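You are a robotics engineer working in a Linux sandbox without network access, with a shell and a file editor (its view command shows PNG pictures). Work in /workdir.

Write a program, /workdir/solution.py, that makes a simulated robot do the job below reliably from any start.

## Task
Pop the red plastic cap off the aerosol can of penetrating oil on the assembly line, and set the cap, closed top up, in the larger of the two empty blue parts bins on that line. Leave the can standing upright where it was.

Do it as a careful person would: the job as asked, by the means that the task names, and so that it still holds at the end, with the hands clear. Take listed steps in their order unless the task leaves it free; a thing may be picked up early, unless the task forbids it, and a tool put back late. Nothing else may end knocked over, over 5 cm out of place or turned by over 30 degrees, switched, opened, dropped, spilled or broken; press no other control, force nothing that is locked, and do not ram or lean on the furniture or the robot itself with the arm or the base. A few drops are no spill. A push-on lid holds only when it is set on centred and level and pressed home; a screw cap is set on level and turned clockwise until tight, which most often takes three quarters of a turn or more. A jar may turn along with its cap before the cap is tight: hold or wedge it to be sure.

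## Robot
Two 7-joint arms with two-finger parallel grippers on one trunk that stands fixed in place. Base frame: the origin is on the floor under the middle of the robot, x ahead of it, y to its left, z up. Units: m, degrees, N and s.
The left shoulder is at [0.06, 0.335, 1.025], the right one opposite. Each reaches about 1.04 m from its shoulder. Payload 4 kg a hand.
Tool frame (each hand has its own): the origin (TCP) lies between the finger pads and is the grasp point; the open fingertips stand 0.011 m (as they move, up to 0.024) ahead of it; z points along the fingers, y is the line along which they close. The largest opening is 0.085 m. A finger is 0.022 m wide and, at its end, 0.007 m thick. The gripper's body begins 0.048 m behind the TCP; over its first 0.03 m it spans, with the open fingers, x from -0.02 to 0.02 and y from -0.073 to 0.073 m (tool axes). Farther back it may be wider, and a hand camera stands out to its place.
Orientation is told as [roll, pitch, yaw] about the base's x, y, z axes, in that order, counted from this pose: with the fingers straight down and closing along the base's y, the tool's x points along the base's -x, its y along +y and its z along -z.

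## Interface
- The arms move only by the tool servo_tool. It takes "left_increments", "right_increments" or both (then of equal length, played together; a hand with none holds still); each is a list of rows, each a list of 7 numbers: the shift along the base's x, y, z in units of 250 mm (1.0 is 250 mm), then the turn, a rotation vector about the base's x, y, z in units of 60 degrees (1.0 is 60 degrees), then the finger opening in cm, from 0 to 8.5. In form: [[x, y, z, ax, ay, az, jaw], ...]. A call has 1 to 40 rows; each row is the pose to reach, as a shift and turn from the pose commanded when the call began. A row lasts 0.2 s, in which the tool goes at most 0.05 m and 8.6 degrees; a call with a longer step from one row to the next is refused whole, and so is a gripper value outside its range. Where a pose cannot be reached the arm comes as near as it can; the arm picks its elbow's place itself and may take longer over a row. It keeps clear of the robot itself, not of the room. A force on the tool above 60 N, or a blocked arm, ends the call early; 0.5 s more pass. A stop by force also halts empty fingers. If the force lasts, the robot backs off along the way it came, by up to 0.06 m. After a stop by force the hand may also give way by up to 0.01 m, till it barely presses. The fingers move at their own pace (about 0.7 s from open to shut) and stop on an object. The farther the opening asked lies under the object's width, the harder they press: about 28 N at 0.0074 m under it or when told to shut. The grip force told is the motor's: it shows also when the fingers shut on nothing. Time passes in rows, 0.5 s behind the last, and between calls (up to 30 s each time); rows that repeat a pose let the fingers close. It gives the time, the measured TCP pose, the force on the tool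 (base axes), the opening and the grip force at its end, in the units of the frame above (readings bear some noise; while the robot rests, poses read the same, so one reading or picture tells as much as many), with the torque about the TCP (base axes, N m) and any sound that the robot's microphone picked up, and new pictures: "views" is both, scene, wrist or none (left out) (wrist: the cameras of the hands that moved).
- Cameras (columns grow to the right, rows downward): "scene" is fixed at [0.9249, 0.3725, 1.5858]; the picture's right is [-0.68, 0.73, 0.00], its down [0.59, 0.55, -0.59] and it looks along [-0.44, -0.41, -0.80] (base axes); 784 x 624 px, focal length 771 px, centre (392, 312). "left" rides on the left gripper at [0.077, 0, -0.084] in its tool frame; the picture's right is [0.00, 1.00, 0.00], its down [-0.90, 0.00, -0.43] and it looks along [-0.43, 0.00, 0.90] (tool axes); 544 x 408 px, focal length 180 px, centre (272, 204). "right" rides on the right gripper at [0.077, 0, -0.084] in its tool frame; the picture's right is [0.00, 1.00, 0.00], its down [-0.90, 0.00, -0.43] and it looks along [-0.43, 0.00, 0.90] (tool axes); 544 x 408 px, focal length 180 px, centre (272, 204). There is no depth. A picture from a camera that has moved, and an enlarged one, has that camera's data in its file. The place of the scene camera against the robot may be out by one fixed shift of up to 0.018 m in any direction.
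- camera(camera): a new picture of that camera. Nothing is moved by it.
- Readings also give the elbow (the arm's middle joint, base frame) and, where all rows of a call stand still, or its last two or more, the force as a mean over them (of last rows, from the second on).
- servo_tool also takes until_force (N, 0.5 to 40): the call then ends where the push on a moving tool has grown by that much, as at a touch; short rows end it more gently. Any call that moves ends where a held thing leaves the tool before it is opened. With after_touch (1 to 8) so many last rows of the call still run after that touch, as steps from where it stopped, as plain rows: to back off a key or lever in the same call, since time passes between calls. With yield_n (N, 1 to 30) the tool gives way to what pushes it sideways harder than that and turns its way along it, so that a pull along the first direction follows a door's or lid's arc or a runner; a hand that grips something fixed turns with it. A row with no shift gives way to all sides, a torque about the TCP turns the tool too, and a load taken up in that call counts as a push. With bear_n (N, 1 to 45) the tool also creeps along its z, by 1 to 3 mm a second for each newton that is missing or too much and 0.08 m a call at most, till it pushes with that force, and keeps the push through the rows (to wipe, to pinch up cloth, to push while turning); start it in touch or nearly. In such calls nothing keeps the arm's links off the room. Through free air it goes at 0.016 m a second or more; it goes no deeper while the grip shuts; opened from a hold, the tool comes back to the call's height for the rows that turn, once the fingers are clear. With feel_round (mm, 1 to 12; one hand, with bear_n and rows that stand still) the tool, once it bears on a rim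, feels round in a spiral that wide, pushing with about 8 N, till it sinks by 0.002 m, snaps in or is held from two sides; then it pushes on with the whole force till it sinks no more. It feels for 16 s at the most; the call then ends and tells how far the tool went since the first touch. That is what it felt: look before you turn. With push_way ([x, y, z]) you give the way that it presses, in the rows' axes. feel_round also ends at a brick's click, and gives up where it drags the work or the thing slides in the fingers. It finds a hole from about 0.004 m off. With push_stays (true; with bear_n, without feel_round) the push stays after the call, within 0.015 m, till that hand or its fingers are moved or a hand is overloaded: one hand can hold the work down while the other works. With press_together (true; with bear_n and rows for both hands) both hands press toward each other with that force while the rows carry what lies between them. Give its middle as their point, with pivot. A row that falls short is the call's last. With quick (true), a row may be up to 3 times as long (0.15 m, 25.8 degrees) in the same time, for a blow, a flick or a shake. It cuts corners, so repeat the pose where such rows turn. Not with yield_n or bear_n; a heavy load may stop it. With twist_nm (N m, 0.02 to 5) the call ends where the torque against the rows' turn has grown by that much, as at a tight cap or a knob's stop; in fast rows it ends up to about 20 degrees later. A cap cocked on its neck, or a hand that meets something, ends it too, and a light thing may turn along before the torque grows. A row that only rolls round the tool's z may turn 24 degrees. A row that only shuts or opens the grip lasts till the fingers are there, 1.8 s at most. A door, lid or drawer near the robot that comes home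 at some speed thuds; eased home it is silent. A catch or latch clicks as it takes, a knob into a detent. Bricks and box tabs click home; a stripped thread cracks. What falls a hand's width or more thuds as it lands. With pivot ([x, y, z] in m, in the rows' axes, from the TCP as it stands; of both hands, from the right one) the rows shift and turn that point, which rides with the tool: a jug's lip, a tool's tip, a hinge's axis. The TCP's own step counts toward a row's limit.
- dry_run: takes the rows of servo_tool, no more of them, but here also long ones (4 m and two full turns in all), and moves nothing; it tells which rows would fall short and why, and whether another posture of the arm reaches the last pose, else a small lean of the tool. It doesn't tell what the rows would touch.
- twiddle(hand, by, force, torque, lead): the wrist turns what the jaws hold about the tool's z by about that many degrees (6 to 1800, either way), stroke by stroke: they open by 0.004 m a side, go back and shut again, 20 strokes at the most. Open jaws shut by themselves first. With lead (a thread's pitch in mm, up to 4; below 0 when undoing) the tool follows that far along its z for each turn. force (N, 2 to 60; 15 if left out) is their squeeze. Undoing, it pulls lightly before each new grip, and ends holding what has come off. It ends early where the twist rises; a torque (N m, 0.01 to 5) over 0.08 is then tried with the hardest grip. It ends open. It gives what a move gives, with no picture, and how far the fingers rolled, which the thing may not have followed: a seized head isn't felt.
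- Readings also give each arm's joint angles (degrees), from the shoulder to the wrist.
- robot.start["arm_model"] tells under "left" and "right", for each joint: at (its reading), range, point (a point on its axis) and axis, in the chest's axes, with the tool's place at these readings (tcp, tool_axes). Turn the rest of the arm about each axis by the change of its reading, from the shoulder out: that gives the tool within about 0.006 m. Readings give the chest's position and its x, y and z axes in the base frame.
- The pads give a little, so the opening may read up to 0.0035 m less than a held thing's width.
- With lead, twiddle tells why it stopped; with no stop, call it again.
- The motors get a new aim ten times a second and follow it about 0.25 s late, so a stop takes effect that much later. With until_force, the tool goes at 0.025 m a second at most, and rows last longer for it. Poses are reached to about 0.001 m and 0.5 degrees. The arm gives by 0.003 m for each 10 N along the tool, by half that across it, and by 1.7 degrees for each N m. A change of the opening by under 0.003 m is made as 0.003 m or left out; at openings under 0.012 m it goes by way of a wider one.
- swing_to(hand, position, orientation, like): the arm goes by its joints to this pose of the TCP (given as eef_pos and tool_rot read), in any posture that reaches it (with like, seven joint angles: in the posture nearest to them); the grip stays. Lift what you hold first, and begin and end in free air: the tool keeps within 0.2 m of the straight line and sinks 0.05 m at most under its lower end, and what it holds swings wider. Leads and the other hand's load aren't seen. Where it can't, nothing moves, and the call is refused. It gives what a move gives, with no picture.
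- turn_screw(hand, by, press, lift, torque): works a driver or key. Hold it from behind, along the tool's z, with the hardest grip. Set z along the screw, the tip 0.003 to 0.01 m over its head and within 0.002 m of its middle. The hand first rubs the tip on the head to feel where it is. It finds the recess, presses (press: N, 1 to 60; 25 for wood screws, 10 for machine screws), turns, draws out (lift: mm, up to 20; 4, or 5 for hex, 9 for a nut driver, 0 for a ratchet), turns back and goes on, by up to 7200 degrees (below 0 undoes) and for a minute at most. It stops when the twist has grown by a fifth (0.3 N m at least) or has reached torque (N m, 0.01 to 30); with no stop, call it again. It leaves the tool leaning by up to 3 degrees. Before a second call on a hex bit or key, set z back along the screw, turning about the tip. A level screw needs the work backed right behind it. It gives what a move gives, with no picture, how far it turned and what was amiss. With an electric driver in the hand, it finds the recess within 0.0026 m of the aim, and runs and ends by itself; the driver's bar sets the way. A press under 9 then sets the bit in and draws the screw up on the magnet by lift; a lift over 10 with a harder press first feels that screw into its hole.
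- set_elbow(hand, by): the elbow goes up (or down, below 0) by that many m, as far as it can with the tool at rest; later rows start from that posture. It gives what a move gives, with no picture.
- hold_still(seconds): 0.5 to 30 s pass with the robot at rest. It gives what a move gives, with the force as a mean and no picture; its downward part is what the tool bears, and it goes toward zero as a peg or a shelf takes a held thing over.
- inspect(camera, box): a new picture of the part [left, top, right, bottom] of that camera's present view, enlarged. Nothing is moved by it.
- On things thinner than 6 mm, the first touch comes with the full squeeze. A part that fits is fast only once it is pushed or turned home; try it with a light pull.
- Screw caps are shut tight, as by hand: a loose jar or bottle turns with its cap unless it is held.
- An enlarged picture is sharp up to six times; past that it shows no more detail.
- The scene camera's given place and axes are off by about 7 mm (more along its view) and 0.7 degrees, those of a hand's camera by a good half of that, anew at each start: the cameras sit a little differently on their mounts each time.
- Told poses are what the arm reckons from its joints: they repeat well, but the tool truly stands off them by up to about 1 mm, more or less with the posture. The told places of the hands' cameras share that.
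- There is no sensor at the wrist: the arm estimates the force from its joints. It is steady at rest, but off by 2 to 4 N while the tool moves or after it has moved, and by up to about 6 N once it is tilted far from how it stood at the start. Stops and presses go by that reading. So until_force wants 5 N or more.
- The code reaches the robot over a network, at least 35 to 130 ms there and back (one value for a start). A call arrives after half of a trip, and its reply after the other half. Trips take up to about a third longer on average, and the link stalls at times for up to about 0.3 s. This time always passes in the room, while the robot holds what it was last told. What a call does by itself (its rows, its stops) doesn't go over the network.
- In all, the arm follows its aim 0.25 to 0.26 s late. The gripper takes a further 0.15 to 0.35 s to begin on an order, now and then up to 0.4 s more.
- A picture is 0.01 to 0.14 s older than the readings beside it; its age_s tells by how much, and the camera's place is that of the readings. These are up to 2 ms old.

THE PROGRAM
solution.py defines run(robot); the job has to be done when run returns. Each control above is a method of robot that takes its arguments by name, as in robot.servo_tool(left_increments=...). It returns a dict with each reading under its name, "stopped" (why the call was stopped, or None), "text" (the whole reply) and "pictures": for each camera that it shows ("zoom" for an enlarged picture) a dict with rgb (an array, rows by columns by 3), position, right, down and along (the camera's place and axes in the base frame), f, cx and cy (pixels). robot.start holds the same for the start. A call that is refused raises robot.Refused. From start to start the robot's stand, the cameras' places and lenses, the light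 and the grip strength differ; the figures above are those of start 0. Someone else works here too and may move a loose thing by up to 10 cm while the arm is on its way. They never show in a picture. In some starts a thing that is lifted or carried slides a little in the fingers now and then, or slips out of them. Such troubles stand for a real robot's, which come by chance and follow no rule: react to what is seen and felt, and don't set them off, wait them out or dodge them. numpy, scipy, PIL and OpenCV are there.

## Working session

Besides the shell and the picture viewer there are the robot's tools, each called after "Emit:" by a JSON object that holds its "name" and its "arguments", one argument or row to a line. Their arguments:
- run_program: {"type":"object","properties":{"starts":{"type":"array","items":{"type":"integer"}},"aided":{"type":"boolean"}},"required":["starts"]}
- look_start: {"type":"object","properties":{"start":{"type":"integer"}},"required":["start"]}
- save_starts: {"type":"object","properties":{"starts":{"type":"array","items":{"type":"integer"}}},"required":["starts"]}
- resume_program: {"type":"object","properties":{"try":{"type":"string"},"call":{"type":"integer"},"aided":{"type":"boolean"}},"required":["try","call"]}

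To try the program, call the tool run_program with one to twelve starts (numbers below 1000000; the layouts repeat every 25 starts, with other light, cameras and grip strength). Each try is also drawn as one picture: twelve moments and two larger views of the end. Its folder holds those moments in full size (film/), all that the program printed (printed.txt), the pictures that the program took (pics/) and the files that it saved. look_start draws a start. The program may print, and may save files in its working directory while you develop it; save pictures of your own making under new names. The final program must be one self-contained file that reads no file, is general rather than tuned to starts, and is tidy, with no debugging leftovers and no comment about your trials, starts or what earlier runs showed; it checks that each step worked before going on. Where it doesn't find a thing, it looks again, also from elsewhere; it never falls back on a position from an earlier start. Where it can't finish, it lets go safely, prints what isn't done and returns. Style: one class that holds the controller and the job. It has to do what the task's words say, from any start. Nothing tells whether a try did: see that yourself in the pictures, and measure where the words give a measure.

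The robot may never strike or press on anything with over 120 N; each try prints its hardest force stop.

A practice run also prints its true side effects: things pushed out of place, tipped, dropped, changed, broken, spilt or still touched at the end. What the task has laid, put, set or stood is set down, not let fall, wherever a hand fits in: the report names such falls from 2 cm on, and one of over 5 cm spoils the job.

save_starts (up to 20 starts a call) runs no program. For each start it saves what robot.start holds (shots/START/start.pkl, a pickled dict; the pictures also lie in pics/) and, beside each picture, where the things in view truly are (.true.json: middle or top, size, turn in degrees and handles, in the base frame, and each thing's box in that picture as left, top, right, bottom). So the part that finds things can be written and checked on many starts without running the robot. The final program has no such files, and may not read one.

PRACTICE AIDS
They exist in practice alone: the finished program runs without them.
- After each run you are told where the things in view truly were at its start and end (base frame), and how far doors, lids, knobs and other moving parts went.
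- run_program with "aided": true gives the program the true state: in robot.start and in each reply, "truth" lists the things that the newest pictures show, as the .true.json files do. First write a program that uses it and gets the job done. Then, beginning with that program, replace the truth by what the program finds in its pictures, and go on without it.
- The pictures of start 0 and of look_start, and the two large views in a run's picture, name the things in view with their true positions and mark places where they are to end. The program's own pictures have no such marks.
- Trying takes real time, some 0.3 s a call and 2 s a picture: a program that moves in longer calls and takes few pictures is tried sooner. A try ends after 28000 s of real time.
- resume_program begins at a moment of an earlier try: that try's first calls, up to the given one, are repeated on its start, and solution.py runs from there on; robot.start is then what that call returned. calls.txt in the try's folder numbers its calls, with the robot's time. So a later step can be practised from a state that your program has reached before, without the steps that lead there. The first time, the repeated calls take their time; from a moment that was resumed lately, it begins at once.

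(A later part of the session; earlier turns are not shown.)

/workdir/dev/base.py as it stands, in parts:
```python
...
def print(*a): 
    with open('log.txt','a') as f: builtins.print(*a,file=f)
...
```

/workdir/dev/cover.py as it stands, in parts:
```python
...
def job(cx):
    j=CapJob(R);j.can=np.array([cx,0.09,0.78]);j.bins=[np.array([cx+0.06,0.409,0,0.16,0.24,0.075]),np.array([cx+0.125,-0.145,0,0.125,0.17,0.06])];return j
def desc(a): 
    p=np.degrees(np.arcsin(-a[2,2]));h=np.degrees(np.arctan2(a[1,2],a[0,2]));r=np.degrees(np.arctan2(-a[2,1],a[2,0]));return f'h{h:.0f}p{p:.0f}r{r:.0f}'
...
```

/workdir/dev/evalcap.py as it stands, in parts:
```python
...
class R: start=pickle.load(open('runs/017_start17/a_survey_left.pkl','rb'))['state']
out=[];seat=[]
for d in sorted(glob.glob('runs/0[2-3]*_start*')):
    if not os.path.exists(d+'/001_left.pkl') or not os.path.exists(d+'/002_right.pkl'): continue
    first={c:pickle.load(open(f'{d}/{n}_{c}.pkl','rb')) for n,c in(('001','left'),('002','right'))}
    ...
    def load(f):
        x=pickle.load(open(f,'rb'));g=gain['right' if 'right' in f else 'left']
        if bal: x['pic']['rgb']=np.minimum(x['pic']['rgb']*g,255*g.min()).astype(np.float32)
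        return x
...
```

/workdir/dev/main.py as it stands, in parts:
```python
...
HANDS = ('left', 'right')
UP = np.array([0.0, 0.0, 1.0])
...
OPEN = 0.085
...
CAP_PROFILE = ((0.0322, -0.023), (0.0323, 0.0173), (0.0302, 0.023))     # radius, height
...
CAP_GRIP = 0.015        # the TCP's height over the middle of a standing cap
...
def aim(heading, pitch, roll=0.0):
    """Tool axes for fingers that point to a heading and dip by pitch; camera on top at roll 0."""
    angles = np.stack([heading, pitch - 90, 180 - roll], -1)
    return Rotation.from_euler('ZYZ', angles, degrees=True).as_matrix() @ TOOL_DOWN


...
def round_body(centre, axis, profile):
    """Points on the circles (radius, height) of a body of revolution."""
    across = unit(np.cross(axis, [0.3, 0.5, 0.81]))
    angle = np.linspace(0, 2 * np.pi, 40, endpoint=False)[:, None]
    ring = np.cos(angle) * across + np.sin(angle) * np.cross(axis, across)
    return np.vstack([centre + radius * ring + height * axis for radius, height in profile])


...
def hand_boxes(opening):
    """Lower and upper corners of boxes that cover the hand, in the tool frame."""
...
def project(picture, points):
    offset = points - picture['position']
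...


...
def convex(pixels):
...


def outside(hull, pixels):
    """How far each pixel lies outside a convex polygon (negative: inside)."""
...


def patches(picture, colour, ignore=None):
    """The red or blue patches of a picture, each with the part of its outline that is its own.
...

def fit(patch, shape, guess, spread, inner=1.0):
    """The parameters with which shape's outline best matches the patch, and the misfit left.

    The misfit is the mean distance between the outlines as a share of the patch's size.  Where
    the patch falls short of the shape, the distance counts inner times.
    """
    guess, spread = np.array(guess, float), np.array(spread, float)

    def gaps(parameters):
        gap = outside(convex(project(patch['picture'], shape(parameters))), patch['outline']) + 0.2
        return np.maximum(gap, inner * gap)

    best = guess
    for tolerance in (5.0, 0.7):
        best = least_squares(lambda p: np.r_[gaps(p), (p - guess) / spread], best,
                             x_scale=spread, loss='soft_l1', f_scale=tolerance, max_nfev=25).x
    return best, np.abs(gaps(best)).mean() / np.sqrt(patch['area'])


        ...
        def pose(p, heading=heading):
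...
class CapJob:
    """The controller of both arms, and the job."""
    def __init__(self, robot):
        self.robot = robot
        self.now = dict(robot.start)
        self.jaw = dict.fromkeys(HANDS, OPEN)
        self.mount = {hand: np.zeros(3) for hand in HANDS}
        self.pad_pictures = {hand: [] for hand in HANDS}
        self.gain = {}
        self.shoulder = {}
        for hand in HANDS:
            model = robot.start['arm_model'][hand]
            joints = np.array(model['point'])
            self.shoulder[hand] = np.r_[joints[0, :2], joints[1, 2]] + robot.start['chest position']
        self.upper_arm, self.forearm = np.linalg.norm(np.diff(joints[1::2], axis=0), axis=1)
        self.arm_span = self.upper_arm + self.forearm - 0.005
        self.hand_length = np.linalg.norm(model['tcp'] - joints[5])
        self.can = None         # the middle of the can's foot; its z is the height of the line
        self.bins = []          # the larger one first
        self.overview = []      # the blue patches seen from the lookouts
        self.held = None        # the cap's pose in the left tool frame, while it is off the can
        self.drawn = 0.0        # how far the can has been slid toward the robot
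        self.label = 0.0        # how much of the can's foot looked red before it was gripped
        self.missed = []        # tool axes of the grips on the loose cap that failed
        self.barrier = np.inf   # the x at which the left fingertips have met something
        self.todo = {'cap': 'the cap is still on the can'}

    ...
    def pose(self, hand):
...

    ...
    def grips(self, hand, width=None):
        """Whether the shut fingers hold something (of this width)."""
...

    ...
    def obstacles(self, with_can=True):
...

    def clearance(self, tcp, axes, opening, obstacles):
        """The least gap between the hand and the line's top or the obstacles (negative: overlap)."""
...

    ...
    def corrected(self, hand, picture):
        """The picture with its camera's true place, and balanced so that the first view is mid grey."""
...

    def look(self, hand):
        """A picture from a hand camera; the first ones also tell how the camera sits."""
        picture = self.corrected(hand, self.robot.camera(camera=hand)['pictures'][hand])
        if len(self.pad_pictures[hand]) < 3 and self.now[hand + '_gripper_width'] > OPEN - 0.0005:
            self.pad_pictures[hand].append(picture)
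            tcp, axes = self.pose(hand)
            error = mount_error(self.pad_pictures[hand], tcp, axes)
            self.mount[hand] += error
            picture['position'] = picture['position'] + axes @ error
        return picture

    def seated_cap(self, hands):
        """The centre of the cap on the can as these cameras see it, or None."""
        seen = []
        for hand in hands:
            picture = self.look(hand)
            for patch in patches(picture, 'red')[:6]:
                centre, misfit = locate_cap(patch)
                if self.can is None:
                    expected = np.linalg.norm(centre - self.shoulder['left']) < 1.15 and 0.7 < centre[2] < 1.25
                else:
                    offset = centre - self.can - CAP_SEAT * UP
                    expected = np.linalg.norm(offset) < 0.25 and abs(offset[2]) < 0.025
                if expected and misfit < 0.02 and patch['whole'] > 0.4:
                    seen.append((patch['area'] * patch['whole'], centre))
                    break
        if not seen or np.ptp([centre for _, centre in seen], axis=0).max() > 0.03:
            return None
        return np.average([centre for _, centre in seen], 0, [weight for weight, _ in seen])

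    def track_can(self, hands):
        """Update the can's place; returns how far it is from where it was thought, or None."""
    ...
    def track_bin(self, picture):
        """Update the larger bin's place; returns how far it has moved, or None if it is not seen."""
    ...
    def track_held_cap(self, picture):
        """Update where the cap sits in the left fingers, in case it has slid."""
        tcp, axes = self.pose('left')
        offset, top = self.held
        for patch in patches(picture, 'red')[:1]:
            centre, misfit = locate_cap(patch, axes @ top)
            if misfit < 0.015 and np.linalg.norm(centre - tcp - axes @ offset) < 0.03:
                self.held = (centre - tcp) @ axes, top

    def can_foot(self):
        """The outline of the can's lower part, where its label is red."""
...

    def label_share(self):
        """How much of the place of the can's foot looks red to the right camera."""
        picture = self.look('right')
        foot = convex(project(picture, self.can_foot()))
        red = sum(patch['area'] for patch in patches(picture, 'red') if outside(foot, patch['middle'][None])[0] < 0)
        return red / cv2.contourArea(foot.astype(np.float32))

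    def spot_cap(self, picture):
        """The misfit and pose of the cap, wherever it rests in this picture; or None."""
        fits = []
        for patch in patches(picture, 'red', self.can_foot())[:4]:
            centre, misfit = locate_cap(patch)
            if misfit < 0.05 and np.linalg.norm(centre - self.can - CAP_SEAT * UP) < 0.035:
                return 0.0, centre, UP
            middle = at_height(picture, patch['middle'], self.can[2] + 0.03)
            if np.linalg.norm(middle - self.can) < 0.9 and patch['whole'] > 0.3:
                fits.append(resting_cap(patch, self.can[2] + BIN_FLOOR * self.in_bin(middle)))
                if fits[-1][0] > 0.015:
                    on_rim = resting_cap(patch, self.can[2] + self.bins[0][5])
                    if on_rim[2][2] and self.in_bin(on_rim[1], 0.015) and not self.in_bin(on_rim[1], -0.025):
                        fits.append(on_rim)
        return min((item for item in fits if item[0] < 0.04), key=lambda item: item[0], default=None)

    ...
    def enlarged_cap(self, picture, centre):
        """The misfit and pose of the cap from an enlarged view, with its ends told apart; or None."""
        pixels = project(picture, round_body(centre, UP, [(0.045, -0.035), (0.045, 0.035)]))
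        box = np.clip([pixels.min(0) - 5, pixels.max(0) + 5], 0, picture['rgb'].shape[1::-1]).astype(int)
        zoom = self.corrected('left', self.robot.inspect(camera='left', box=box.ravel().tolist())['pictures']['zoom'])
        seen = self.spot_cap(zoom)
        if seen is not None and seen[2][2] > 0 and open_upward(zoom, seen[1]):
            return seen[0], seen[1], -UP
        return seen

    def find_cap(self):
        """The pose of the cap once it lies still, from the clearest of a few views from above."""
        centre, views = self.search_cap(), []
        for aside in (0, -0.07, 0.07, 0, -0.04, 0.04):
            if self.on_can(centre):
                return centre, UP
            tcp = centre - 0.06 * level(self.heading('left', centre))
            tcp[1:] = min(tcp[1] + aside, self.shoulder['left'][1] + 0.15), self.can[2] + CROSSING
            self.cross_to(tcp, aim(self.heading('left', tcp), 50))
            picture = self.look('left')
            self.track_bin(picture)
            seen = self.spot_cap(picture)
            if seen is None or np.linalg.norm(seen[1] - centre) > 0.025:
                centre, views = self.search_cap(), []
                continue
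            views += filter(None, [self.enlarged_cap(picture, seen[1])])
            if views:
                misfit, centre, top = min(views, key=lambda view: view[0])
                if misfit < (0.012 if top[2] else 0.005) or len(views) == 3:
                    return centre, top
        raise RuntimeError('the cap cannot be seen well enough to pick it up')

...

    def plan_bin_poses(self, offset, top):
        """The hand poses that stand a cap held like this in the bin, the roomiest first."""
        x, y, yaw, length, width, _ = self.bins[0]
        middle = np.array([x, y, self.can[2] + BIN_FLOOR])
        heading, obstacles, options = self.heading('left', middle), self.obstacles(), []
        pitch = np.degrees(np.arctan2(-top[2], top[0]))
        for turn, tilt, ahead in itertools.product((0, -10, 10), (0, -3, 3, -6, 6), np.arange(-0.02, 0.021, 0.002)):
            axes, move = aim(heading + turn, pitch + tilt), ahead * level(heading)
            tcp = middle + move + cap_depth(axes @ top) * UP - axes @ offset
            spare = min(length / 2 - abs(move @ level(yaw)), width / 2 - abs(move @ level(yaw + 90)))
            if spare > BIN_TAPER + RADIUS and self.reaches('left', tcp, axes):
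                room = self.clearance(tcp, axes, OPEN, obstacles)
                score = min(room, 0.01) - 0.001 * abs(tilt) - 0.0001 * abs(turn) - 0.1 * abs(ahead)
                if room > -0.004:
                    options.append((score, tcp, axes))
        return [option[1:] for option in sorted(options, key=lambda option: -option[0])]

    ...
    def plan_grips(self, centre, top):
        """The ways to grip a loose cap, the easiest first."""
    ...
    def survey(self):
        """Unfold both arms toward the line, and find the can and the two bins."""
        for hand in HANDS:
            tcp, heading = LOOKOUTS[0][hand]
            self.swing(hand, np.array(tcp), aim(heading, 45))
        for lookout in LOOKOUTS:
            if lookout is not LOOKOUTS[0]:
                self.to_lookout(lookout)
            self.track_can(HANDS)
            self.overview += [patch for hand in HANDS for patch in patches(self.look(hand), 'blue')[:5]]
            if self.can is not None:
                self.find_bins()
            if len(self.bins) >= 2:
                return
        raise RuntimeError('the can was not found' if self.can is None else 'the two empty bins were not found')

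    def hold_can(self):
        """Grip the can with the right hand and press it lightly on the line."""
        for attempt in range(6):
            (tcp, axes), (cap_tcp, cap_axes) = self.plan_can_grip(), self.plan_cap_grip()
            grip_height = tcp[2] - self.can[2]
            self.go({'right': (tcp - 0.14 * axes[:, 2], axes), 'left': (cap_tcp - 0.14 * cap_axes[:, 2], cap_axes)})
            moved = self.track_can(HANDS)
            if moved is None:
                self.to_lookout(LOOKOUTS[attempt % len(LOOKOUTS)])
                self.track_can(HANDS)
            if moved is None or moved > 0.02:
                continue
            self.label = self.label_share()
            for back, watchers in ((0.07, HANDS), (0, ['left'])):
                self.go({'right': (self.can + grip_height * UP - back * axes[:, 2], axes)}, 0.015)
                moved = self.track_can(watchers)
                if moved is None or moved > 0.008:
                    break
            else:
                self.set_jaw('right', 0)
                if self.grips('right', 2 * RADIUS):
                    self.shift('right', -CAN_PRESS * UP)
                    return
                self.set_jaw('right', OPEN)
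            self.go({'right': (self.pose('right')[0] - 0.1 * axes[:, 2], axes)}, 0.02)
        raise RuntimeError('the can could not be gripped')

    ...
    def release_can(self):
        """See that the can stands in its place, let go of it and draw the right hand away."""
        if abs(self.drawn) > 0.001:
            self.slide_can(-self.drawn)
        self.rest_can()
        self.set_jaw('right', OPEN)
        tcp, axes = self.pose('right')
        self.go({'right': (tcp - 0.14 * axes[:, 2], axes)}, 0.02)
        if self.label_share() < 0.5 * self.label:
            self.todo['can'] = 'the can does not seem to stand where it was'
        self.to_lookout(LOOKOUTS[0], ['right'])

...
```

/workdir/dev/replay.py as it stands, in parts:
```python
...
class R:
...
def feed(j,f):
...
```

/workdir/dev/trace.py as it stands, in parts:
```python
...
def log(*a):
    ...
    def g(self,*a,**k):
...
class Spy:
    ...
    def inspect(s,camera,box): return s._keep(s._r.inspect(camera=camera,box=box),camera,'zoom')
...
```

```bash
cd /workdir; cat > dev/t20.py <<'E'
import sys;sys.path.insert(0,'dev')
from cover import *
for bx,h in((0.998,0.0797),(1.003,0.0797),(1.0,0.075)):
  print('bin',bx,h)
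  for pitch in range(34,53,2):
    j=job(0.94);j.bins[0]=np.array([bx,0.408,0,0.158,0.2385,h]);a=aim(0,pitch);row=f' p{pitch}'
    for off in(np.zeros(3),np.array([0.001,0,-0.004])):
        o=-CAP_GRIP*a[2]+off;g=j.plan_bin_poses(o,a[2]);obs=j.obstacles()
        if g:
            tcp,ax=g[0];row+=f'   n={len(g):3d} room={j.clearance(tcp,ax,OPEN,obs):+.4f} tilt={np.degrees(np.arcsin(-ax[2,2]))-pitch:+.0f} x={(tcp+ax@o)[0]:.3f} turn={np.degrees(np.arctan2(ax[1,2],ax[0,2])):.0f}'
        else: row+='   none'
    print(row)
j=job(0.94);j.bins[0]=np.array([0.998,0.408,0,0.158,0.2385,0.0797])
for pitch in(40,46):
    a=aim(4,pitch);tcp=np.array([0.998,0.408,0.783+0.038]);low,high=hand_boxes(OPEN);local=((j.obstacles()-tcp)@a)[:,None]
    print(pitch,np.maximum(low-local,local-high).max(2).min(0).round(4))
E
python dev/t20.py
```

```text
bin 0.998 0.0797
 p34   none   none
 p36   n=  2 room=-0.0027 tilt=+6 x=0.998 turn=5   none
 p38   n=  8 room=-0.0016 tilt=+6 x=0.998 turn=5   n=  1 room=-0.0039 tilt=+6 x=0.994 turn=5
 p40   n= 12 room=+0.0004 tilt=+6 x=0.996 turn=5   n=  5 room=-0.0016 tilt=+6 x=0.994 turn=5
 p42   n= 12 room=-0.0016 tilt=+3 x=0.998 turn=5   n=  2 room=-0.0022 tilt=+6 x=0.990 turn=5
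 p44   n=  7 room=+0.0003 tilt=+3 x=0.996 turn=5   n=  2 room=-0.0020 tilt=+3 x=0.994 turn=5
 p46   n=  8 room=-0.0017 tilt=+0 x=0.998 turn=5   none
 p48   n= 13 room=-0.0030 tilt=+0 x=0.992 turn=5   none
 p50   n= 15 room=+0.0002 tilt=-3 x=0.998 turn=5   n=  4 room=-0.0020 tilt=-3 x=0.996 turn=5
 p52   n=  9 room=+0.0001 tilt=-6 x=0.998 turn=5   n=  5 room=-0.0022 tilt=-6 x=0.998 turn=5
bin 1.003 0.0797
 p34   none   none
 p36   n=  3 room=-0.0027 tilt=+6 x=1.003 turn=5   none
 p38   n=  7 room=-0.0016 tilt=+6 x=1.003 turn=5   n=  1 room=-0.0039 tilt=+6 x=0.999 turn=5
 p40   n=  6 room=-0.0031 tilt=+3 x=1.003 turn=5   n=  1 room=-0.0030 tilt=+6 x=0.997 turn=5
 p42   n=  4 room=-0.0016 tilt=+3 x=1.003 turn=5   none
 p44   n=  3 room=-0.0036 tilt=+0 x=1.003 turn=5   none
 p46   n=  4 room=-0.0025 tilt=+0 x=1.001 turn=5   none
 p48   n=  8 room=-0.0017 tilt=-3 x=1.003 turn=5   none
 p50   n=  8 room=-0.0009 tilt=-6 x=1.005 turn=5   n=  2 room=-0.0033 tilt=-6 x=1.003 turn=5
 p52   n=  4 room=+0.0001 tilt=-6 x=1.003 turn=5   n=  2 room=-0.0024 tilt=-6 x=1.001 turn=5
bin 1.0 0.075
 p34   n=  8 room=-0.0016 tilt=+6 x=1.000 turn=5   n=  1 room=-0.0039 tilt=+6 x=0.998 turn=5
 p36   n= 16 room=+0.0001 tilt=+6 x=1.000 turn=5   n=  6 room=-0.0020 tilt=+6 x=0.998 turn=5
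 p38   n= 25 room=+0.0012 tilt=+6 x=1.000 turn=5   n= 11 room=-0.0006 tilt=+6 x=0.996 turn=5
 p40   n= 26 room=+0.0037 tilt=+6 x=0.998 turn=5   n= 14 room=+0.0013 tilt=+6 x=0.996 turn=5
 p42   n= 29 room=+0.0013 tilt=+3 x=1.000 turn=5   n= 13 room=-0.0008 tilt=+3 x=0.998 turn=5
 p44   n= 32 room=-0.0002 tilt=+0 x=1.000 turn=5   n=  9 room=-0.0026 tilt=+0 x=0.998 turn=5
 p46   n= 29 room=+0.0013 tilt=+0 x=1.000 turn=5   n= 12 room=-0.0009 tilt=+0 x=0.998 turn=5
 p48   n= 28 room=+0.0012 tilt=-3 x=1.000 turn=5   n= 17 room=-0.0008 tilt=-3 x=0.998 turn=5
 p50   n= 27 room=+0.0021 tilt=-3 x=0.998 turn=5   n= 14 room=+0.0000 tilt=-3 x=0.996 turn=5
 p52   n= 13 room=+0.0033 tilt=-6 x=1.002 turn=5   n=  9 room=+0.0007 tilt=-6 x=1.000 turn=5
40 [-0.0078  0.004   0.0399 -0.0043  0.0135  0.0399  0.0317  0.0268  0.0224
  0.0168]
46 [-0.0006  0.0069  0.043  -0.0015  0.021   0.043   0.0287  0.0241  0.0257
  0.0208]
```

```bash
cd /workdir; cat > dev/t21.py <<'E'
import sys;sys.path.insert(0,'dev')
from replay import *
np.set_printoptions(precision=3,suppress=True,linewidth=170)
j=CapJob(R());fs=[f for f in sorted(glob.glob('runs/043_start282/pics/*.png')) if '/000' not in f and 'zoom' not in f]
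for f in fs[:2]: j.look(feed(j,f))
j.can=np.array([0.942,0.09,0.78]);j.bins=[np.array([1,0.409,0,0.16,0.24,0.075])]
for f in fs[16:42]:
    h=feed(j,f);p=j.look(h);s=j.spot_cap(p)
    if s is None: print(f[-13:],j.pose(h)[0],None);continue
    ar=cv2.contourArea(convex(project(p,round_body(s[1],s[2],CAP_PROFILE))).astype(np.float32))
    pa=min(patches(p,'red',j.can_foot())[:4],key=lambda q:np.linalg.norm(q['middle']-project(p,s[1])))
    print(f[-13:],j.pose(h)[0],round(s[0],4),s[1],s[2].round(1),'share',round(pa['area']/ar,2))
E
python dev/t21.py
```

```text
/056_left.png [0.907 0.206 0.886] 0.0012 [0.916 0.204 0.803] [0. 0. 1.] share 0.98
/060_left.png [0.857 0.212 1.03 ] 0.0033 [0.917 0.204 0.803] [0. 0. 1.] share 0.96
/066_left.png [0.905 0.205 0.873] 0.0012 [0.916 0.204 0.803] [0. 0. 1.] share 0.98
/071_left.png [0.903 0.206 0.873] None
/076_left.png [0.906 0.212 0.923] 0.0121 [0.993 0.232 0.803] [0. 0. 1.] share 1.03
/079_left.png [0.934 0.237 1.031] 0.0185 [0.992 0.231 0.803] [0. 0. 1.] share 1.04
/085_left.png [0.952 0.217 0.866] 0.0086 [0.992 0.23  0.803] [0. 0. 1.] share 1.01
/100_left.png [0.872 0.188 0.882] 0.004 [0.915 0.206 0.813] [0. 1. 0.] share 0.99
/104_left.png [0.856 0.214 1.03 ] 0.0033 [0.916 0.207 0.813] [0. 1. 0.] share 0.95
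/111_left.png [0.884 0.21  0.877] 0.0018 [0.915 0.206 0.813] [0. 1. 0.] share 0.87
/121_left.png [0.874 0.21  0.932] None
/125_left.png [0.64 0.28 1.08] None
126_right.png [ 0.64 -0.2   1.08] None
/131_left.png [0.679 0.14  1.18 ] None
132_right.png [ 0.639 -0.26   1.182] None
/136_left.png [0.679 0.359 1.18 ] None
137_right.png [ 0.66  -0.081  1.181] 0.0215 [0.312 0.282 0.813] [ 1.  -0.3  0. ] share 0.13
/139_left.png [0.253 0.293 1.03 ] None
/140_left.png [0.253 0.293 1.03 ] None
/145_left.png [0.639 0.28  1.079] None
146_right.png [ 0.639 -0.2    1.08 ] None
/150_left.png [0.68  0.14  1.179] None
151_right.png [ 0.64  -0.26   1.181] None
/155_left.png [0.68  0.358 1.18 ] None
156_right.png [ 0.659 -0.08   1.181] 0.0217 [0.311 0.28  0.813] [-0.2 -1.   0. ] share 0.14
/158_left.png [0.252 0.222 1.031] None
```

```bash
cd /workdir; python - <<'E'
s=open('dev/main.py').read()
def rep(a,b):
    global s
    assert s.count(a)==1,(s.count(a),a)
    s=s.replace(a,b)
rep("""        self.gain = {}
""","""        self.gain = {}
        # The hands whose cameras are not blinded by too much or too little light.
        self.eyes = [hand for hand in HANDS if 25 < np.median(robot.start['pictures'][hand]['rgb']) < 190] or HANDS
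""")
rep('''    def look(self, hand):
        """A picture from a hand camera; the first ones also tell how the camera sits."""
''','''    def eye(self, hand):
        return hand if hand in self.eyes else self.eyes[0]

    def look(self, hand):
        """A picture from a hand's camera (the other's, if it is blinded); the first ones tell how it sits."""
        hand = self.eye(hand)
''')
rep("""        zoom = self.corrected('left', self.robot.inspect(camera='left', box=box.ravel().tolist())['pictures']['zoom'])
""","""        hand = self.eye('left')
        zoom = self.corrected(hand, self.robot.inspect(camera=hand, box=box.ravel().tolist())['pictures']['zoom'])
""")
rep("""        for hand in hands:
            picture = self.look(hand)
            for patch in patches(picture, 'red')[:6]:
""","""        for hand in (hand for hand in hands if hand in self.eyes):
            for patch in patches(self.look(hand), 'red')[:6]:
""")
rep("""            self.overview += [patch for hand in HANDS for patch""","""            self.overview += [patch for hand in self.eyes for patch""")
rep("""            self.label = self.label_share()
""","""            if 'right' in self.eyes:
                self.label = self.label_share()
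""")
rep("""        if self.label_share() < 0.5 * self.label:""","""        if self.label and self.label_share() < 0.5 * self.label:""")
rep("""                moved = self.track_can(watchers)
                if moved is None or moved > 0.008:
""","""                moved = self.track_can(watchers) if back or 'left' in self.eyes else 0
                if moved is None or moved > 0.008:
""")
rep("""            picture = self.look('left')
            self.track_held_cap(picture)
            seen = self.track_bin(picture) is not None
            goals = self.plan_bin_poses(*self.held)
""","""            seen = True
            if 'left' in self.eyes:
                picture = self.look('left')
                self.track_held_cap(picture)
                seen = self.track_bin(picture) is not None
            goals = self.plan_bin_poses(*self.held, least_room=-0.012)
""")
rep('''    def plan_bin_poses(self, offset, top):
''','''    def plan_bin_poses(self, offset, top, least_room=-0.004):
''')
rep("                if room > -0.004:\n","                if room > least_room:\n")
rep("            if misfit < 0.015 and np.linalg.norm(centre - tcp - axes @ offset) < 0.03:","            if misfit < 0.015 and 0.005 < np.linalg.norm(centre - tcp - axes @ offset) < 0.03:")
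rep("""            if np.linalg.norm(middle - self.can) < 0.9 and patch['whole'] > 0.3:
""","""            on_line = middle[0] > self.can[0] - 0.25 and np.linalg.norm(middle - self.can) < 0.9
            if on_line and patch['whole'] > 0.3 and share(patch, round_body(middle, UP, CAP_PROFILE)) > 0.25:
""")
rep("""        picture = self.look('right')
        foot = convex(project(picture, self.can_foot()))
        red = sum(patch['area'] for patch in patches(picture, 'red') if outside(foot, patch['middle'][None])[0] < 0)
        return red / cv2.contourArea(foot.astype(np.float32))
""","""        picture, foot = self.look('right'), self.can_foot()
        outline = convex(project(picture, foot))
        return sum(share(patch, foot) for patch in patches(picture, 'red')
                   if outside(outline, patch['middle'][None])[0] < 0)
""")
rep('''def fit(patch, shape,''','''def share(patch, body):
    """The patch's area as a share of what the body with these points would cover."""
    return patch['area'] / cv2.contourArea(convex(project(patch['picture'], body)).astype(np.float32))


def fit(patch, shape,''')
s=s.replace("def share(patch, body)","def coverage(patch, body)").replace("and share(patch, round_body","and coverage(patch, round_body").replace("sum(share(patch, foot)","sum(coverage(patch, foot)")
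open('dev/main.py','w').write(s)
E
awk 'length>120' dev/main.py
cat > dev/blind.py <<'E'

def _blow(p): p['rgb']=np.clip(np.asarray(p['rgb']).astype(float)*4,0,255).astype(np.uint8)
class Job(CapJob):
    def __init__(self,robot):
        if np.median(robot.start['pictures']['right']['rgb'])<190: _blow(robot.start['pictures']['left'])
        super().__init__(robot);log('EYES',self.eyes)
E
cat dev/main.py dev/trace.py dev/blind.py > solution.py; python dev/t21.py | tail -10
```

```text
Traceback (most recent call last):
  File "/workdir/dev/t21.py", line 4, in <module>
    j=CapJob(R());fs=[f for f in sorted(glob.glob('runs/043_start282/pics/*.png')) if '/000' not in f and 'zoom' not in f]
  File "/workdir/dev/main.py", line 278, in __init__
    self.eyes = [hand for hand in HANDS if 25 < np.median(robot.start['pictures'][hand]['rgb']) < 190] or HANDS
                                                          ~~~~~~~~~~~^^^^^^^^^^^^
KeyError: 'pictures'
```

Emit:
{"name": "run_program", "arguments": {
  "starts": [273,3,4,5,16,17],
  "aided": true
}}

```text
start 273: the program ran to its end; ended at 74 s after 40 calls; force stops 0; side effects: none; picture: runs/047_start273/film.png
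truly, at the start (base frame, m): penetrating oil can middle [0.89, 0.09, 0.861], turned 0.0 degrees
truly, at the end (base frame, m): penetrating oil can middle [0.893, 0.089, 0.861], turned -1.0 degrees; parts bin middle [0.95, 0.409, 0.817], turned 0.0 degrees; lid middle [0.946, 0.408, 0.806], turned 20.0 degrees; pump body middle [1.168, 0.321, 0.907], turned -93.0 degrees; pump body middle [1.164, 0.571, 0.907], turned -93.0 degrees; assembly line stop button middle [0.615, -0.49, 0.765], slid to 0.0 (shut 0.0, open 0.01)
truly, parts that move: assembly line stop button slides from 0 (shut) to 10 (open) mm: 0 at the start, 0 to 0 on the way, 0 at the end
Done: the cap stands closed top up in the larger bin, and the can where it was.

start 3: the program ran to its end; ended at 76 s after 42 calls; force stops 0; side effects: none; picture: runs/047_start3/film.png
truly, at the start (base frame, m): penetrating oil can middle [0.84, 0.09, 0.861], turned 0.0 degrees
truly, at the end (base frame, m): penetrating oil can middle [0.842, 0.091, 0.861], turned -1.0 degrees; parts bin middle [0.9, 0.409, 0.817], turned 0.0 degrees; lid middle [0.9, 0.405, 0.806], turned 22.0 degrees; pump body middle [1.114, 0.571, 0.907], turned -93.0 degrees; pump body middle [1.118, 0.321, 0.907], turned -93.0 degrees; parts bin middle [0.965, -0.145, 0.81], turned 0.0 degrees; assembly line stop button middle [0.565, -0.49, 0.765], slid to 0.0 (shut 0.0, open 0.01)
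truly, parts that move: assembly line stop button slides from 0 (shut) to 10 (open) mm: 0 at the start, 0 to 0 on the way, 0 at the end
Done: the cap stands closed top up in the larger bin, and the can where it was.

start 4: the program ran to its end; ended at 85 s after 44 calls; force stops 0; side effects: none; picture: runs/047_start4/film.png
truly, at the start (base frame, m): penetrating oil can middle [0.94, 0.09, 0.861], turned 0.0 degrees
truly, at the end (base frame, m): penetrating oil can middle [0.942, 0.09, 0.861], turned 0.0 degrees; parts bin middle [1.002, 0.409, 0.817], turned 0.0 degrees; lid middle [1.013, 0.414, 0.806], turned 17.0 degrees; pump body middle [1.214, 0.571, 0.907], turned -93.0 degrees; pump body middle [1.218, 0.321, 0.907], turned -93.0 degrees; assembly line stop button middle [0.665, -0.49, 0.765], slid to 0.0 (shut 0.0, open 0.01)
truly, parts that move: marking machine head slides from -7 (shut) to 22 (open) mm: 0 at the start, 0 to 0 on the way, 0 at the end; assembly line stop button slides from 0 (shut) to 10 (open) mm: 0 at the start, 0 to 0 on the way, 0 at the end
Done: the cap stands closed top up in the larger bin, and the can where it was.

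start 5: the program ran to its end; ended at 80 s after 43 calls; force stops 0; side effects: none; picture: runs/047_start5/film.png
truly, at the start (base frame, m): penetrating oil can middle [0.89, 0.09, 0.861], turned 0.0 degrees
truly, at the end (base frame, m): penetrating oil can middle [0.892, 0.091, 0.861], turned 0.0 degrees; parts bin middle [0.95, 0.409, 0.817], turned 0.0 degrees; lid middle [0.945, 0.398, 0.806], turned 16.0 degrees; pump body middle [1.164, 0.571, 0.907], turned -93.0 degrees; pump body middle [1.168, 0.321, 0.907], turned -93.0 degrees; assembly line stop button middle [0.615, -0.49, 0.765], slid to 0.0 (shut 0.0, open 0.01)
truly, parts that move: assembly line stop button slides from 0 (shut) to 10 (open) mm: 0 at the start, 0 to 0 on the way, 0 at the end
Done: the cap stands closed top up in the larger bin, and the can where it was.

start 16: the program ran to its end; ended at 77 s after 41 calls; force stops 0; side effects: none; picture: runs/047_start16/film.png
truly, at the start (base frame, m): penetrating oil can middle [0.94, 0.09, 0.861], turned 0.0 degrees
truly, at the end (base frame, m): penetrating oil can middle [0.943, 0.09, 0.861], turned 0.0 degrees; parts bin middle [1.0, 0.409, 0.817], turned 0.0 degrees; lid middle [1.003, 0.41, 0.806], turned 20.0 degrees; pump body middle [1.214, 0.571, 0.907], turned -93.0 degrees; pump body middle [1.218, 0.321, 0.907], turned -93.0 degrees; assembly line stop button middle [0.665, -0.49, 0.765], slid to 0.0 (shut 0.0, open 0.01)
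truly, parts that move: assembly line stop button slides from 0 (shut) to 10 (open) mm: 0 at the start, 0 to 0 on the way, 0 at the end
Done: the cap stands closed top up in the larger bin, and the can where it was.

start 17: the program ran to its end; ended at 81 s after 43 calls; force stops 0; side effects: none; picture: runs/047_start17/film.png
truly, at the start (base frame, m): penetrating oil can middle [0.89, 0.09, 0.861], turned 0.0 degrees
truly, at the end (base frame, m): penetrating oil can middle [0.892, 0.09, 0.861], turned 0.0 degrees; parts bin middle [0.95, 0.409, 0.817], turned 0.0 degrees; lid middle [0.947, 0.407, 0.806], turned 21.0 degrees; pump body middle [1.164, 0.571, 0.907], turned -93.0 degrees; pump body middle [1.168, 0.321, 0.907], turned -93.0 degrees; assembly line stop button middle [0.615, -0.49, 0.765], slid to 0.0 (shut 0.0, open 0.01)
truly, parts that move: assembly line stop button slides from 0 (shut) to 10 (open) mm: 0 at the start, 0 to 0 on the way, 0 at the end
Done: the cap stands closed top up in the larger bin, and the can where it was.
```

```bash
cd /workdir; python - <<'E'
import pickle,numpy as np
f='runs/017_start17/a_survey_left.pkl';d=pickle.load(open(f,'rb'))
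d['state']['pictures']={h:{'rgb':np.full((2,2,3),120)} for h in('left','right')};pickle.dump(d,open(f,'wb'))
E
python dev/t21.py | awk '{print $1,$5,$6,$7,$8}' | sed -n '1,3p;15,26p' | tr '\n' ';' &
cp /tmp/cap_main.pkl /tmp/cap_prev.pkl; sed -i "s/runs\/0\[2-3\]\*_start\*'))/runs\/0[2-3]*_start*'))[:]/; s/    if not os.path.exists(d+'\/001_left.pkl')/    if d[5:8]=='039' or not os.path.exists(d+'\/001_left.pkl')/" dev/evalcap.py; python dev/evalcap.py main 1; wait; python - <<'E'
import pickle
A={a[0]:a[1] for a in pickle.load(open('/tmp/cap_prev.pkl','rb'))[0]};B={a[0]:a[1] for a in pickle.load(open('/tmp/cap_main.pkl','rb'))[0]}
print();print(len(A),len(B),'lost',[k for k in A if A[k] is not None and B.get(k) is None])
E
cp dev/main.py solution.py; cp dev/main.py dev/main_v5.py
```

```text
/056_left.png 0.0012 [0.916 0.204 0.803];/060_left.png ] 0.0033 [0.917 0.204;/066_left.png 0.0012 [0.916 0.204 0.803];132_right.png 1.182] None  ;/136_left.png ] None  ;137_right.png 1.181] None  ;/139_left.png ] None  ;/140_left.png ] None  ;/145_left.png None   ;146_right.png 1.08 ] None ;/150_left.png None   ;151_right.png 1.181] None  ;/155_left.png ] None  ;156_right.png 1.181] None  ;/158_left.png None   ;
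169 169 lost ['runs/020_start2/023_zoom.pkl']
```

Emit:
{"name": "run_program", "arguments": {
  "starts": [291,292,293,294,295,296,297,298,299,300,301,302]
}}

```text
start 291: the program ran to its end; ended at 77 s after 46 calls; force stops 0; side effects: none; picture: runs/048_start291/film.png
truly, at the start (base frame, m): penetrating oil can middle [0.94, 0.09, 0.861], turned 0.0 degrees
truly, at the end (base frame, m): penetrating oil can middle [0.942, 0.091, 0.861], turned 0.0 degrees; parts bin middle [1.0, 0.409, 0.817], turned 0.0 degrees; lid middle [0.998, 0.409, 0.806], turned 20.0 degrees; pump body middle [1.218, 0.321, 0.907], turned -93.0 degrees; pump body middle [1.214, 0.571, 0.907], turned -93.0 degrees; assembly line stop button middle [0.665, -0.49, 0.765], slid to 0.0 (shut 0.0, open 0.01)
truly, parts that move: assembly line stop button slides from 0 (shut) to 10 (open) mm: 0 at the start, 0 to 0 on the way, 0 at the end
Done: the cap stands closed top up in the larger bin, and the can where it was.

start 292: the program ran to its end; ended at 76 s after 46 calls; force stops 0; side effects: none; picture: runs/048_start292/film.png
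truly, at the start (base frame, m): penetrating oil can middle [0.89, 0.09, 0.861], turned 0.0 degrees
truly, at the end (base frame, m): penetrating oil can middle [0.892, 0.092, 0.861], turned 0.0 degrees; parts bin middle [0.95, 0.409, 0.817], turned 0.0 degrees; lid middle [0.943, 0.408, 0.806], turned 16.0 degrees; pump body middle [1.168, 0.321, 0.907], turned -93.0 degrees; pump body middle [1.164, 0.571, 0.907], turned -93.0 degrees
truly, parts that move: assembly line stop button slides from 0 (shut) to 10 (open) mm: 0 at the start, 0 to 0 on the way, 0 at the end
Done: the cap stands closed top up in the larger bin, and the can where it was.

start 293: the program ran to its end; ended at 77 s after 45 calls; force stops 0; side effects: none; picture: runs/048_start293/film.png
truly, at the start (base frame, m): penetrating oil can middle [0.94, 0.09, 0.861], turned 0.0 degrees
truly, at the end (base frame, m): penetrating oil can middle [0.943, 0.089, 0.861], turned -1.0 degrees; parts bin middle [1.0, 0.409, 0.817], turned 0.0 degrees; lid middle [0.998, 0.409, 0.806], turned 17.0 degrees; pump body middle [1.218, 0.321, 0.907], turned -93.0 degrees; pump body middle [1.214, 0.571, 0.907], turned -93.0 degrees; assembly line stop button middle [0.665, -0.49, 0.765], slid to 0.0 (shut 0.0, open 0.01)
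truly, parts that move: assembly line stop button slides from 0 (shut) to 10 (open) mm: 0 at the start, 0 to 0 on the way, 0 at the end
Done: the cap stands closed top up in the larger bin, and the can where it was.

start 294: the program ran to its end; ended at 74 s after 46 calls; force stops 0; side effects: none; picture: runs/048_start294/film.png
truly, at the start (base frame, m): penetrating oil can middle [0.89, 0.09, 0.861], turned 0.0 degrees
truly, at the end (base frame, m): penetrating oil can middle [0.893, 0.09, 0.861], turned -1.0 degrees; parts bin middle [0.95, 0.409, 0.817], turned 0.0 degrees; lid middle [0.948, 0.409, 0.806], turned 20.0 degrees; pump body middle [1.168, 0.321, 0.907], turned -93.0 degrees; pump body middle [1.164, 0.571, 0.907], turned -93.0 degrees; assembly line stop button middle [0.615, -0.49, 0.765], slid to 0.0 (shut 0.0, open 0.01)
truly, parts that move: assembly line stop button slides from 0 (shut) to 10 (open) mm: 0 at the start, 0 to 0 on the way, 0 at the end
Done: the cap stands closed top up in the larger bin, and the can where it was.

start 295: the program ran to its end; ended at 176 s after 88 calls; force stops 0; side effects: none; picture: runs/048_start295/film.png
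truly, at the start (base frame, m): penetrating oil can middle [0.94, 0.09, 0.861], turned 0.0 degrees
truly, at the end (base frame, m): penetrating oil can middle [0.942, 0.089, 0.861], turned -1.0 degrees; parts bin middle [1.0, 0.409, 0.817], turned 0.0 degrees; lid middle [0.996, 0.408, 0.806], turned 16.0 degrees; pump body middle [1.218, 0.321, 0.907], turned -93.0 degrees; pump body middle [1.214, 0.571, 0.907], turned -93.0 degrees; assembly line stop button middle [0.665, -0.49, 0.765], slid to 0.0 (shut 0.0, open 0.01)
truly, parts that move: marking machine head slides from -7 (shut) to 22 (open) mm: 0 at the start, 0 to 0 on the way, 0 at the end; assembly line stop button slides from 0 (shut) to 10 (open) mm: 0 at the start, 0 to 0 on the way, 0 at the end
Done: the cap stands closed top up in the larger bin, and the can where it was.

start 296: the program ran to its end; ended at 71 s after 45 calls; force stops 0; side effects: none; picture: runs/048_start296/film.png
truly, at the start (base frame, m): penetrating oil can middle [0.89, 0.09, 0.861], turned 0.0 degrees
truly, at the end (base frame, m): penetrating oil can middle [0.893, 0.09, 0.861], turned -2.0 degrees; parts bin middle [0.95, 0.409, 0.817], turned 0.0 degrees; lid middle [0.946, 0.408, 0.806], turned 20.0 degrees; pump body middle [1.168, 0.321, 0.907], turned -93.0 degrees; pump body middle [1.164, 0.571, 0.907], turned -93.0 degrees; assembly line stop button middle [0.615, -0.49, 0.765], slid to 0.0 (shut 0.0, open 0.01)
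truly, parts that move: assembly line stop button slides from 0 (shut) to 10 (open) mm: 0 at the start, 0 to 0 on the way, 0 at the end
Done: the cap stands closed top up in the larger bin, and the can where it was.

start 297: the program ran to its end; ended at 77 s after 47 calls; force stops 0; side effects: none; picture: runs/048_start297/film.png
truly, at the start (base frame, m): penetrating oil can middle [0.89, 0.09, 0.861], turned 0.0 degrees
truly, at the end (base frame, m): penetrating oil can middle [0.893, 0.09, 0.861], turned -1.0 degrees; parts bin middle [0.95, 0.409, 0.817], turned 0.0 degrees; lid middle [0.946, 0.408, 0.806], turned 21.0 degrees; pump body middle [1.168, 0.321, 0.907], turned -93.0 degrees; pump body middle [1.164, 0.571, 0.907], turned -93.0 degrees
truly, parts that move: assembly line stop button slides from 0 (shut) to 10 (open) mm: 0 at the start, 0 to 0 on the way, 0 at the end
Done: the cap stands closed top up in the larger bin, and the can where it was.

start 298: the program ran to its end; ended at 75 s after 45 calls; force stops 0; side effects: none; picture: runs/048_start298/film.png
truly, at the start (base frame, m): penetrating oil can middle [0.89, 0.09, 0.861], turned 0.0 degrees
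truly, at the end (base frame, m): penetrating oil can middle [0.892, 0.09, 0.861], turned 0.0 degrees; parts bin middle [0.95, 0.409, 0.817], turned 0.0 degrees; lid middle [0.948, 0.408, 0.806], turned 18.0 degrees; pump body middle [1.168, 0.321, 0.907], turned -93.0 degrees; pump body middle [1.164, 0.571, 0.907], turned -93.0 degrees
truly, parts that move: assembly line stop button slides from 0 (shut) to 10 (open) mm: 0 at the start, 0 to 0 on the way, 0 at the end
Done: the cap stands closed top up in the larger bin, and the can where it was.

start 299: the program ran to its end; ended at 77 s after 46 calls; force stops 0; side effects: none; picture: runs/048_start299/film.png
truly, at the start (base frame, m): penetrating oil can middle [0.89, 0.09, 0.861], turned 0.0 degrees
truly, at the end (base frame, m): penetrating oil can middle [0.892, 0.09, 0.861], turned -2.0 degrees; parts bin middle [0.95, 0.409, 0.817], turned 0.0 degrees; lid middle [0.946, 0.408, 0.806], turned 20.0 degrees; pump body middle [1.168, 0.321, 0.907], turned -93.0 degrees; pump body middle [1.164, 0.571, 0.907], turned -93.0 degrees; assembly line stop button middle [0.615, -0.49, 0.765], slid to 0.0 (shut 0.0, open 0.01)
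truly, parts that move: assembly line stop button slides from 0 (shut) to 10 (open) mm: 0 at the start, 0 to 0 on the way, 0 at the end
Done: the cap stands closed top up in the larger bin, and the can where it was.

start 300: the program ran to its end; ended at 77 s after 46 calls; force stops 0; side effects: none; picture: runs/048_start300/film.png
truly, at the start (base frame, m): penetrating oil can middle [0.84, 0.09, 0.861], turned 0.0 degrees
truly, at the end (base frame, m): penetrating oil can middle [0.842, 0.091, 0.861], turned -1.0 degrees; parts bin middle [0.9, 0.409, 0.817], turned 0.0 degrees; lid middle [0.899, 0.407, 0.806], turned 19.0 degrees; pump body middle [1.118, 0.321, 0.907], turned -93.0 degrees; pump body middle [1.114, 0.571, 0.907], turned -93.0 degrees; parts bin middle [0.965, -0.145, 0.81], turned 0.0 degrees; assembly line stop button middle [0.565, -0.49, 0.765], slid to 0.0 (shut 0.0, open 0.01)
truly, parts that move: assembly line stop button slides from 0 (shut) to 10 (open) mm: 0 at the start, 0 to 0 on the way, 0 at the end
Done: the cap stands closed top up in the larger bin, and the can where it was.

start 301: the program ran to its end; ended at 80 s after 47 calls; force stops 0; side effects: none; picture: runs/048_start301/film.png
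truly, at the start (base frame, m): penetrating oil can middle [0.94, 0.09, 0.861], turned 0.0 degrees; marking machine head middle [0.515, 0.699, 0.972], slid to 0.0 (shut -0.007, open 0.022); name plate middle [0.29, 0.565, 0.791], turned 0.0 degrees
truly, at the end (base frame, m): penetrating oil can middle [0.941, 0.09, 0.861], turned 0.0 degrees; parts bin middle [1.0, 0.409, 0.817], turned 0.0 degrees; lid middle [0.999, 0.408, 0.806], turned 18.0 degrees; pump body middle [1.218, 0.321, 0.907], turned -93.0 degrees; pump body middle [1.214, 0.571, 0.907], turned -93.0 degrees; assembly line stop button middle [0.665, -0.49, 0.765], slid to 0.0 (shut 0.0, open 0.01)
truly, parts that move: marking machine head slides from -7 (shut) to 22 (open) mm: 0 at the start, 0 to 0 on the way, 0 at the end; assembly line stop button slides from 0 (shut) to 10 (open) mm: 0 at the start, 0 to 0 on the way, 0 at the end
Done: the cap stands closed top up in the larger bin, and the can where it was.

start 302: the program ran to its end; ended at 79 s after 46 calls; force stops 0; side effects: none; picture: runs/048_start302/film.png
truly, at the start (base frame, m): penetrating oil can middle [0.89, 0.09, 0.861], turned 0.0 degrees
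truly, at the end (base frame, m): penetrating oil can middle [0.892, 0.09, 0.861], turned 0.0 degrees; parts bin middle [0.95, 0.409, 0.817], turned 0.0 degrees; lid middle [0.95, 0.409, 0.806], turned 18.0 degrees; pump body middle [1.168, 0.321, 0.907], turned -93.0 degrees; pump body middle [1.164, 0.571, 0.907], turned -93.0 degrees; assembly line stop button middle [0.615, -0.49, 0.765], slid to 0.0 (shut 0.0, open 0.01)
truly, parts that move: assembly line stop button slides from 0 (shut) to 10 (open) mm: 0 at the start, 0 to 0 on the way, 0 at the end
Done: the cap stands closed top up in the larger bin, and the can where it was.
```

```bash
cd /workdir; cat > dev/sheet.py <<'E'
import sys,glob
from PIL import Image,ImageDraw
rows=[[f for f in sorted(glob.glob(d+'/pics/*.png')) if ('left' in f or 'zoom' in f)][8:20] for d in sys.argv[1:]]
W,H=245,184;n=sum(-(-len(r)//6) for r in rows);M=Image.new('RGB',(W*6,H*n));y=0
for r in rows:
    for i,f in enumerate(r):
        im=Image.open(f).convert('RGB').resize((W,H));ImageDraw.Draw(im).text((2,2),f.split('start')[1].replace('/pics/',' ')[:-4],fill='yellow');M.paste(im,(W*(i%6),H*(y+i//6)))
    y+=-(-len(r)//6)
M.save('dev/o.png')
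E
python dev/sheet.py runs/048_start295
```

```text
(no output)
```

View /workdir/dev/o.png

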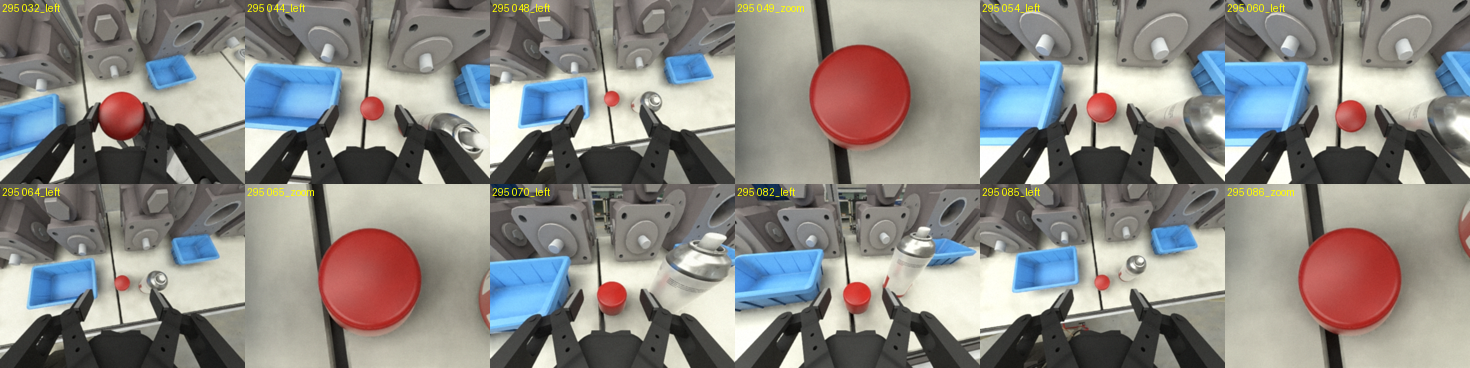

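```bash
cd /workdir; cat > dev/t22.py <<'E'
import sys;sys.path.insert(0,'dev')
from cover import *
def f(c):
    j=job(0.94);j.bins[0]=np.array([1.0,0.408,0,0.158,0.2385,0.079]);grips=j.plan_grips(np.array(c),UP)
    if not grips: return c,'nogrip'
    out=[]
    for n,lim in((12,-0.004),(12,-0.007),(30,-0.007)):
        easy=[g for g in grips[:n] if g.cost<grips[0].cost+10];w=[len(j.plan_bin_poses(g.offset,g.top,lim)) for g in easy]
        out.append((max(w),desc(easy[np.argmax(w)].axes)))
    return c,out
with Pool(2) as P:
    for r in P.map(f,[(x,y,0.803) for x in(0.915,0.96,0.99,1.02) for y in(0.17,0.21,0.25)]): print(r)
E
time python dev/t22.py
```

```text
((0.915, 0.17, 0.803), [(6, 'h-27p50r0'), (19, 'h-27p50r0'), (19, 'h-27p50r0')])
((0.915, 0.21, 0.803), [(6, 'h-8p50r0'), (19, 'h-8p50r0'), (19, 'h-8p50r0')])
((0.915, 0.25, 0.803), [(5, 'h19p40r0'), (16, 'h19p40r0'), (20, 'h3p40r0')])
((0.96, 0.17, 0.803), [(32, 'h-42p45r0'), (64, 'h-42p45r0'), (64, 'h-42p45r0')])
((0.96, 0.21, 0.803), [(6, 'h8p40r0'), (20, 'h8p40r0'), (20, 'h8p40r0')])
((0.96, 0.25, 0.803), [(6, 'h35p40r0'), (14, 'h35p40r0'), (39, 'h35p40r0')])
((0.99, 0.17, 0.803), [(6, 'h-34p40r0'), (20, 'h-34p40r0'), (70, 'h-34p40r0')])
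((0.99, 0.21, 0.803), [(5, 'h1p40r0'), (16, 'h1p40r0'), (20, 'h1p40r0')])
((0.99, 0.25, 0.803), [(0, 'h27p15r0'), (25, 'h27p15r0'), (25, 'h27p15r0')])
((1.02, 0.17, 0.803), [(0, 'h-25p25r0'), (8, 'h-25p35r0'), (39, 'h-25p35r0')])
((1.02, 0.21, 0.803), [(0, 'h1p20r0'), (8, 'h1p35r0'), (36, 'h1p35r0')])
((1.02, 0.25, 0.803), [(0, 'h27p15r0'), (25, 'h27p15r0'), (25, 'h27p15r0')])
real	2m11.820s
user	4m19.174s
sys	0m0.142s
```

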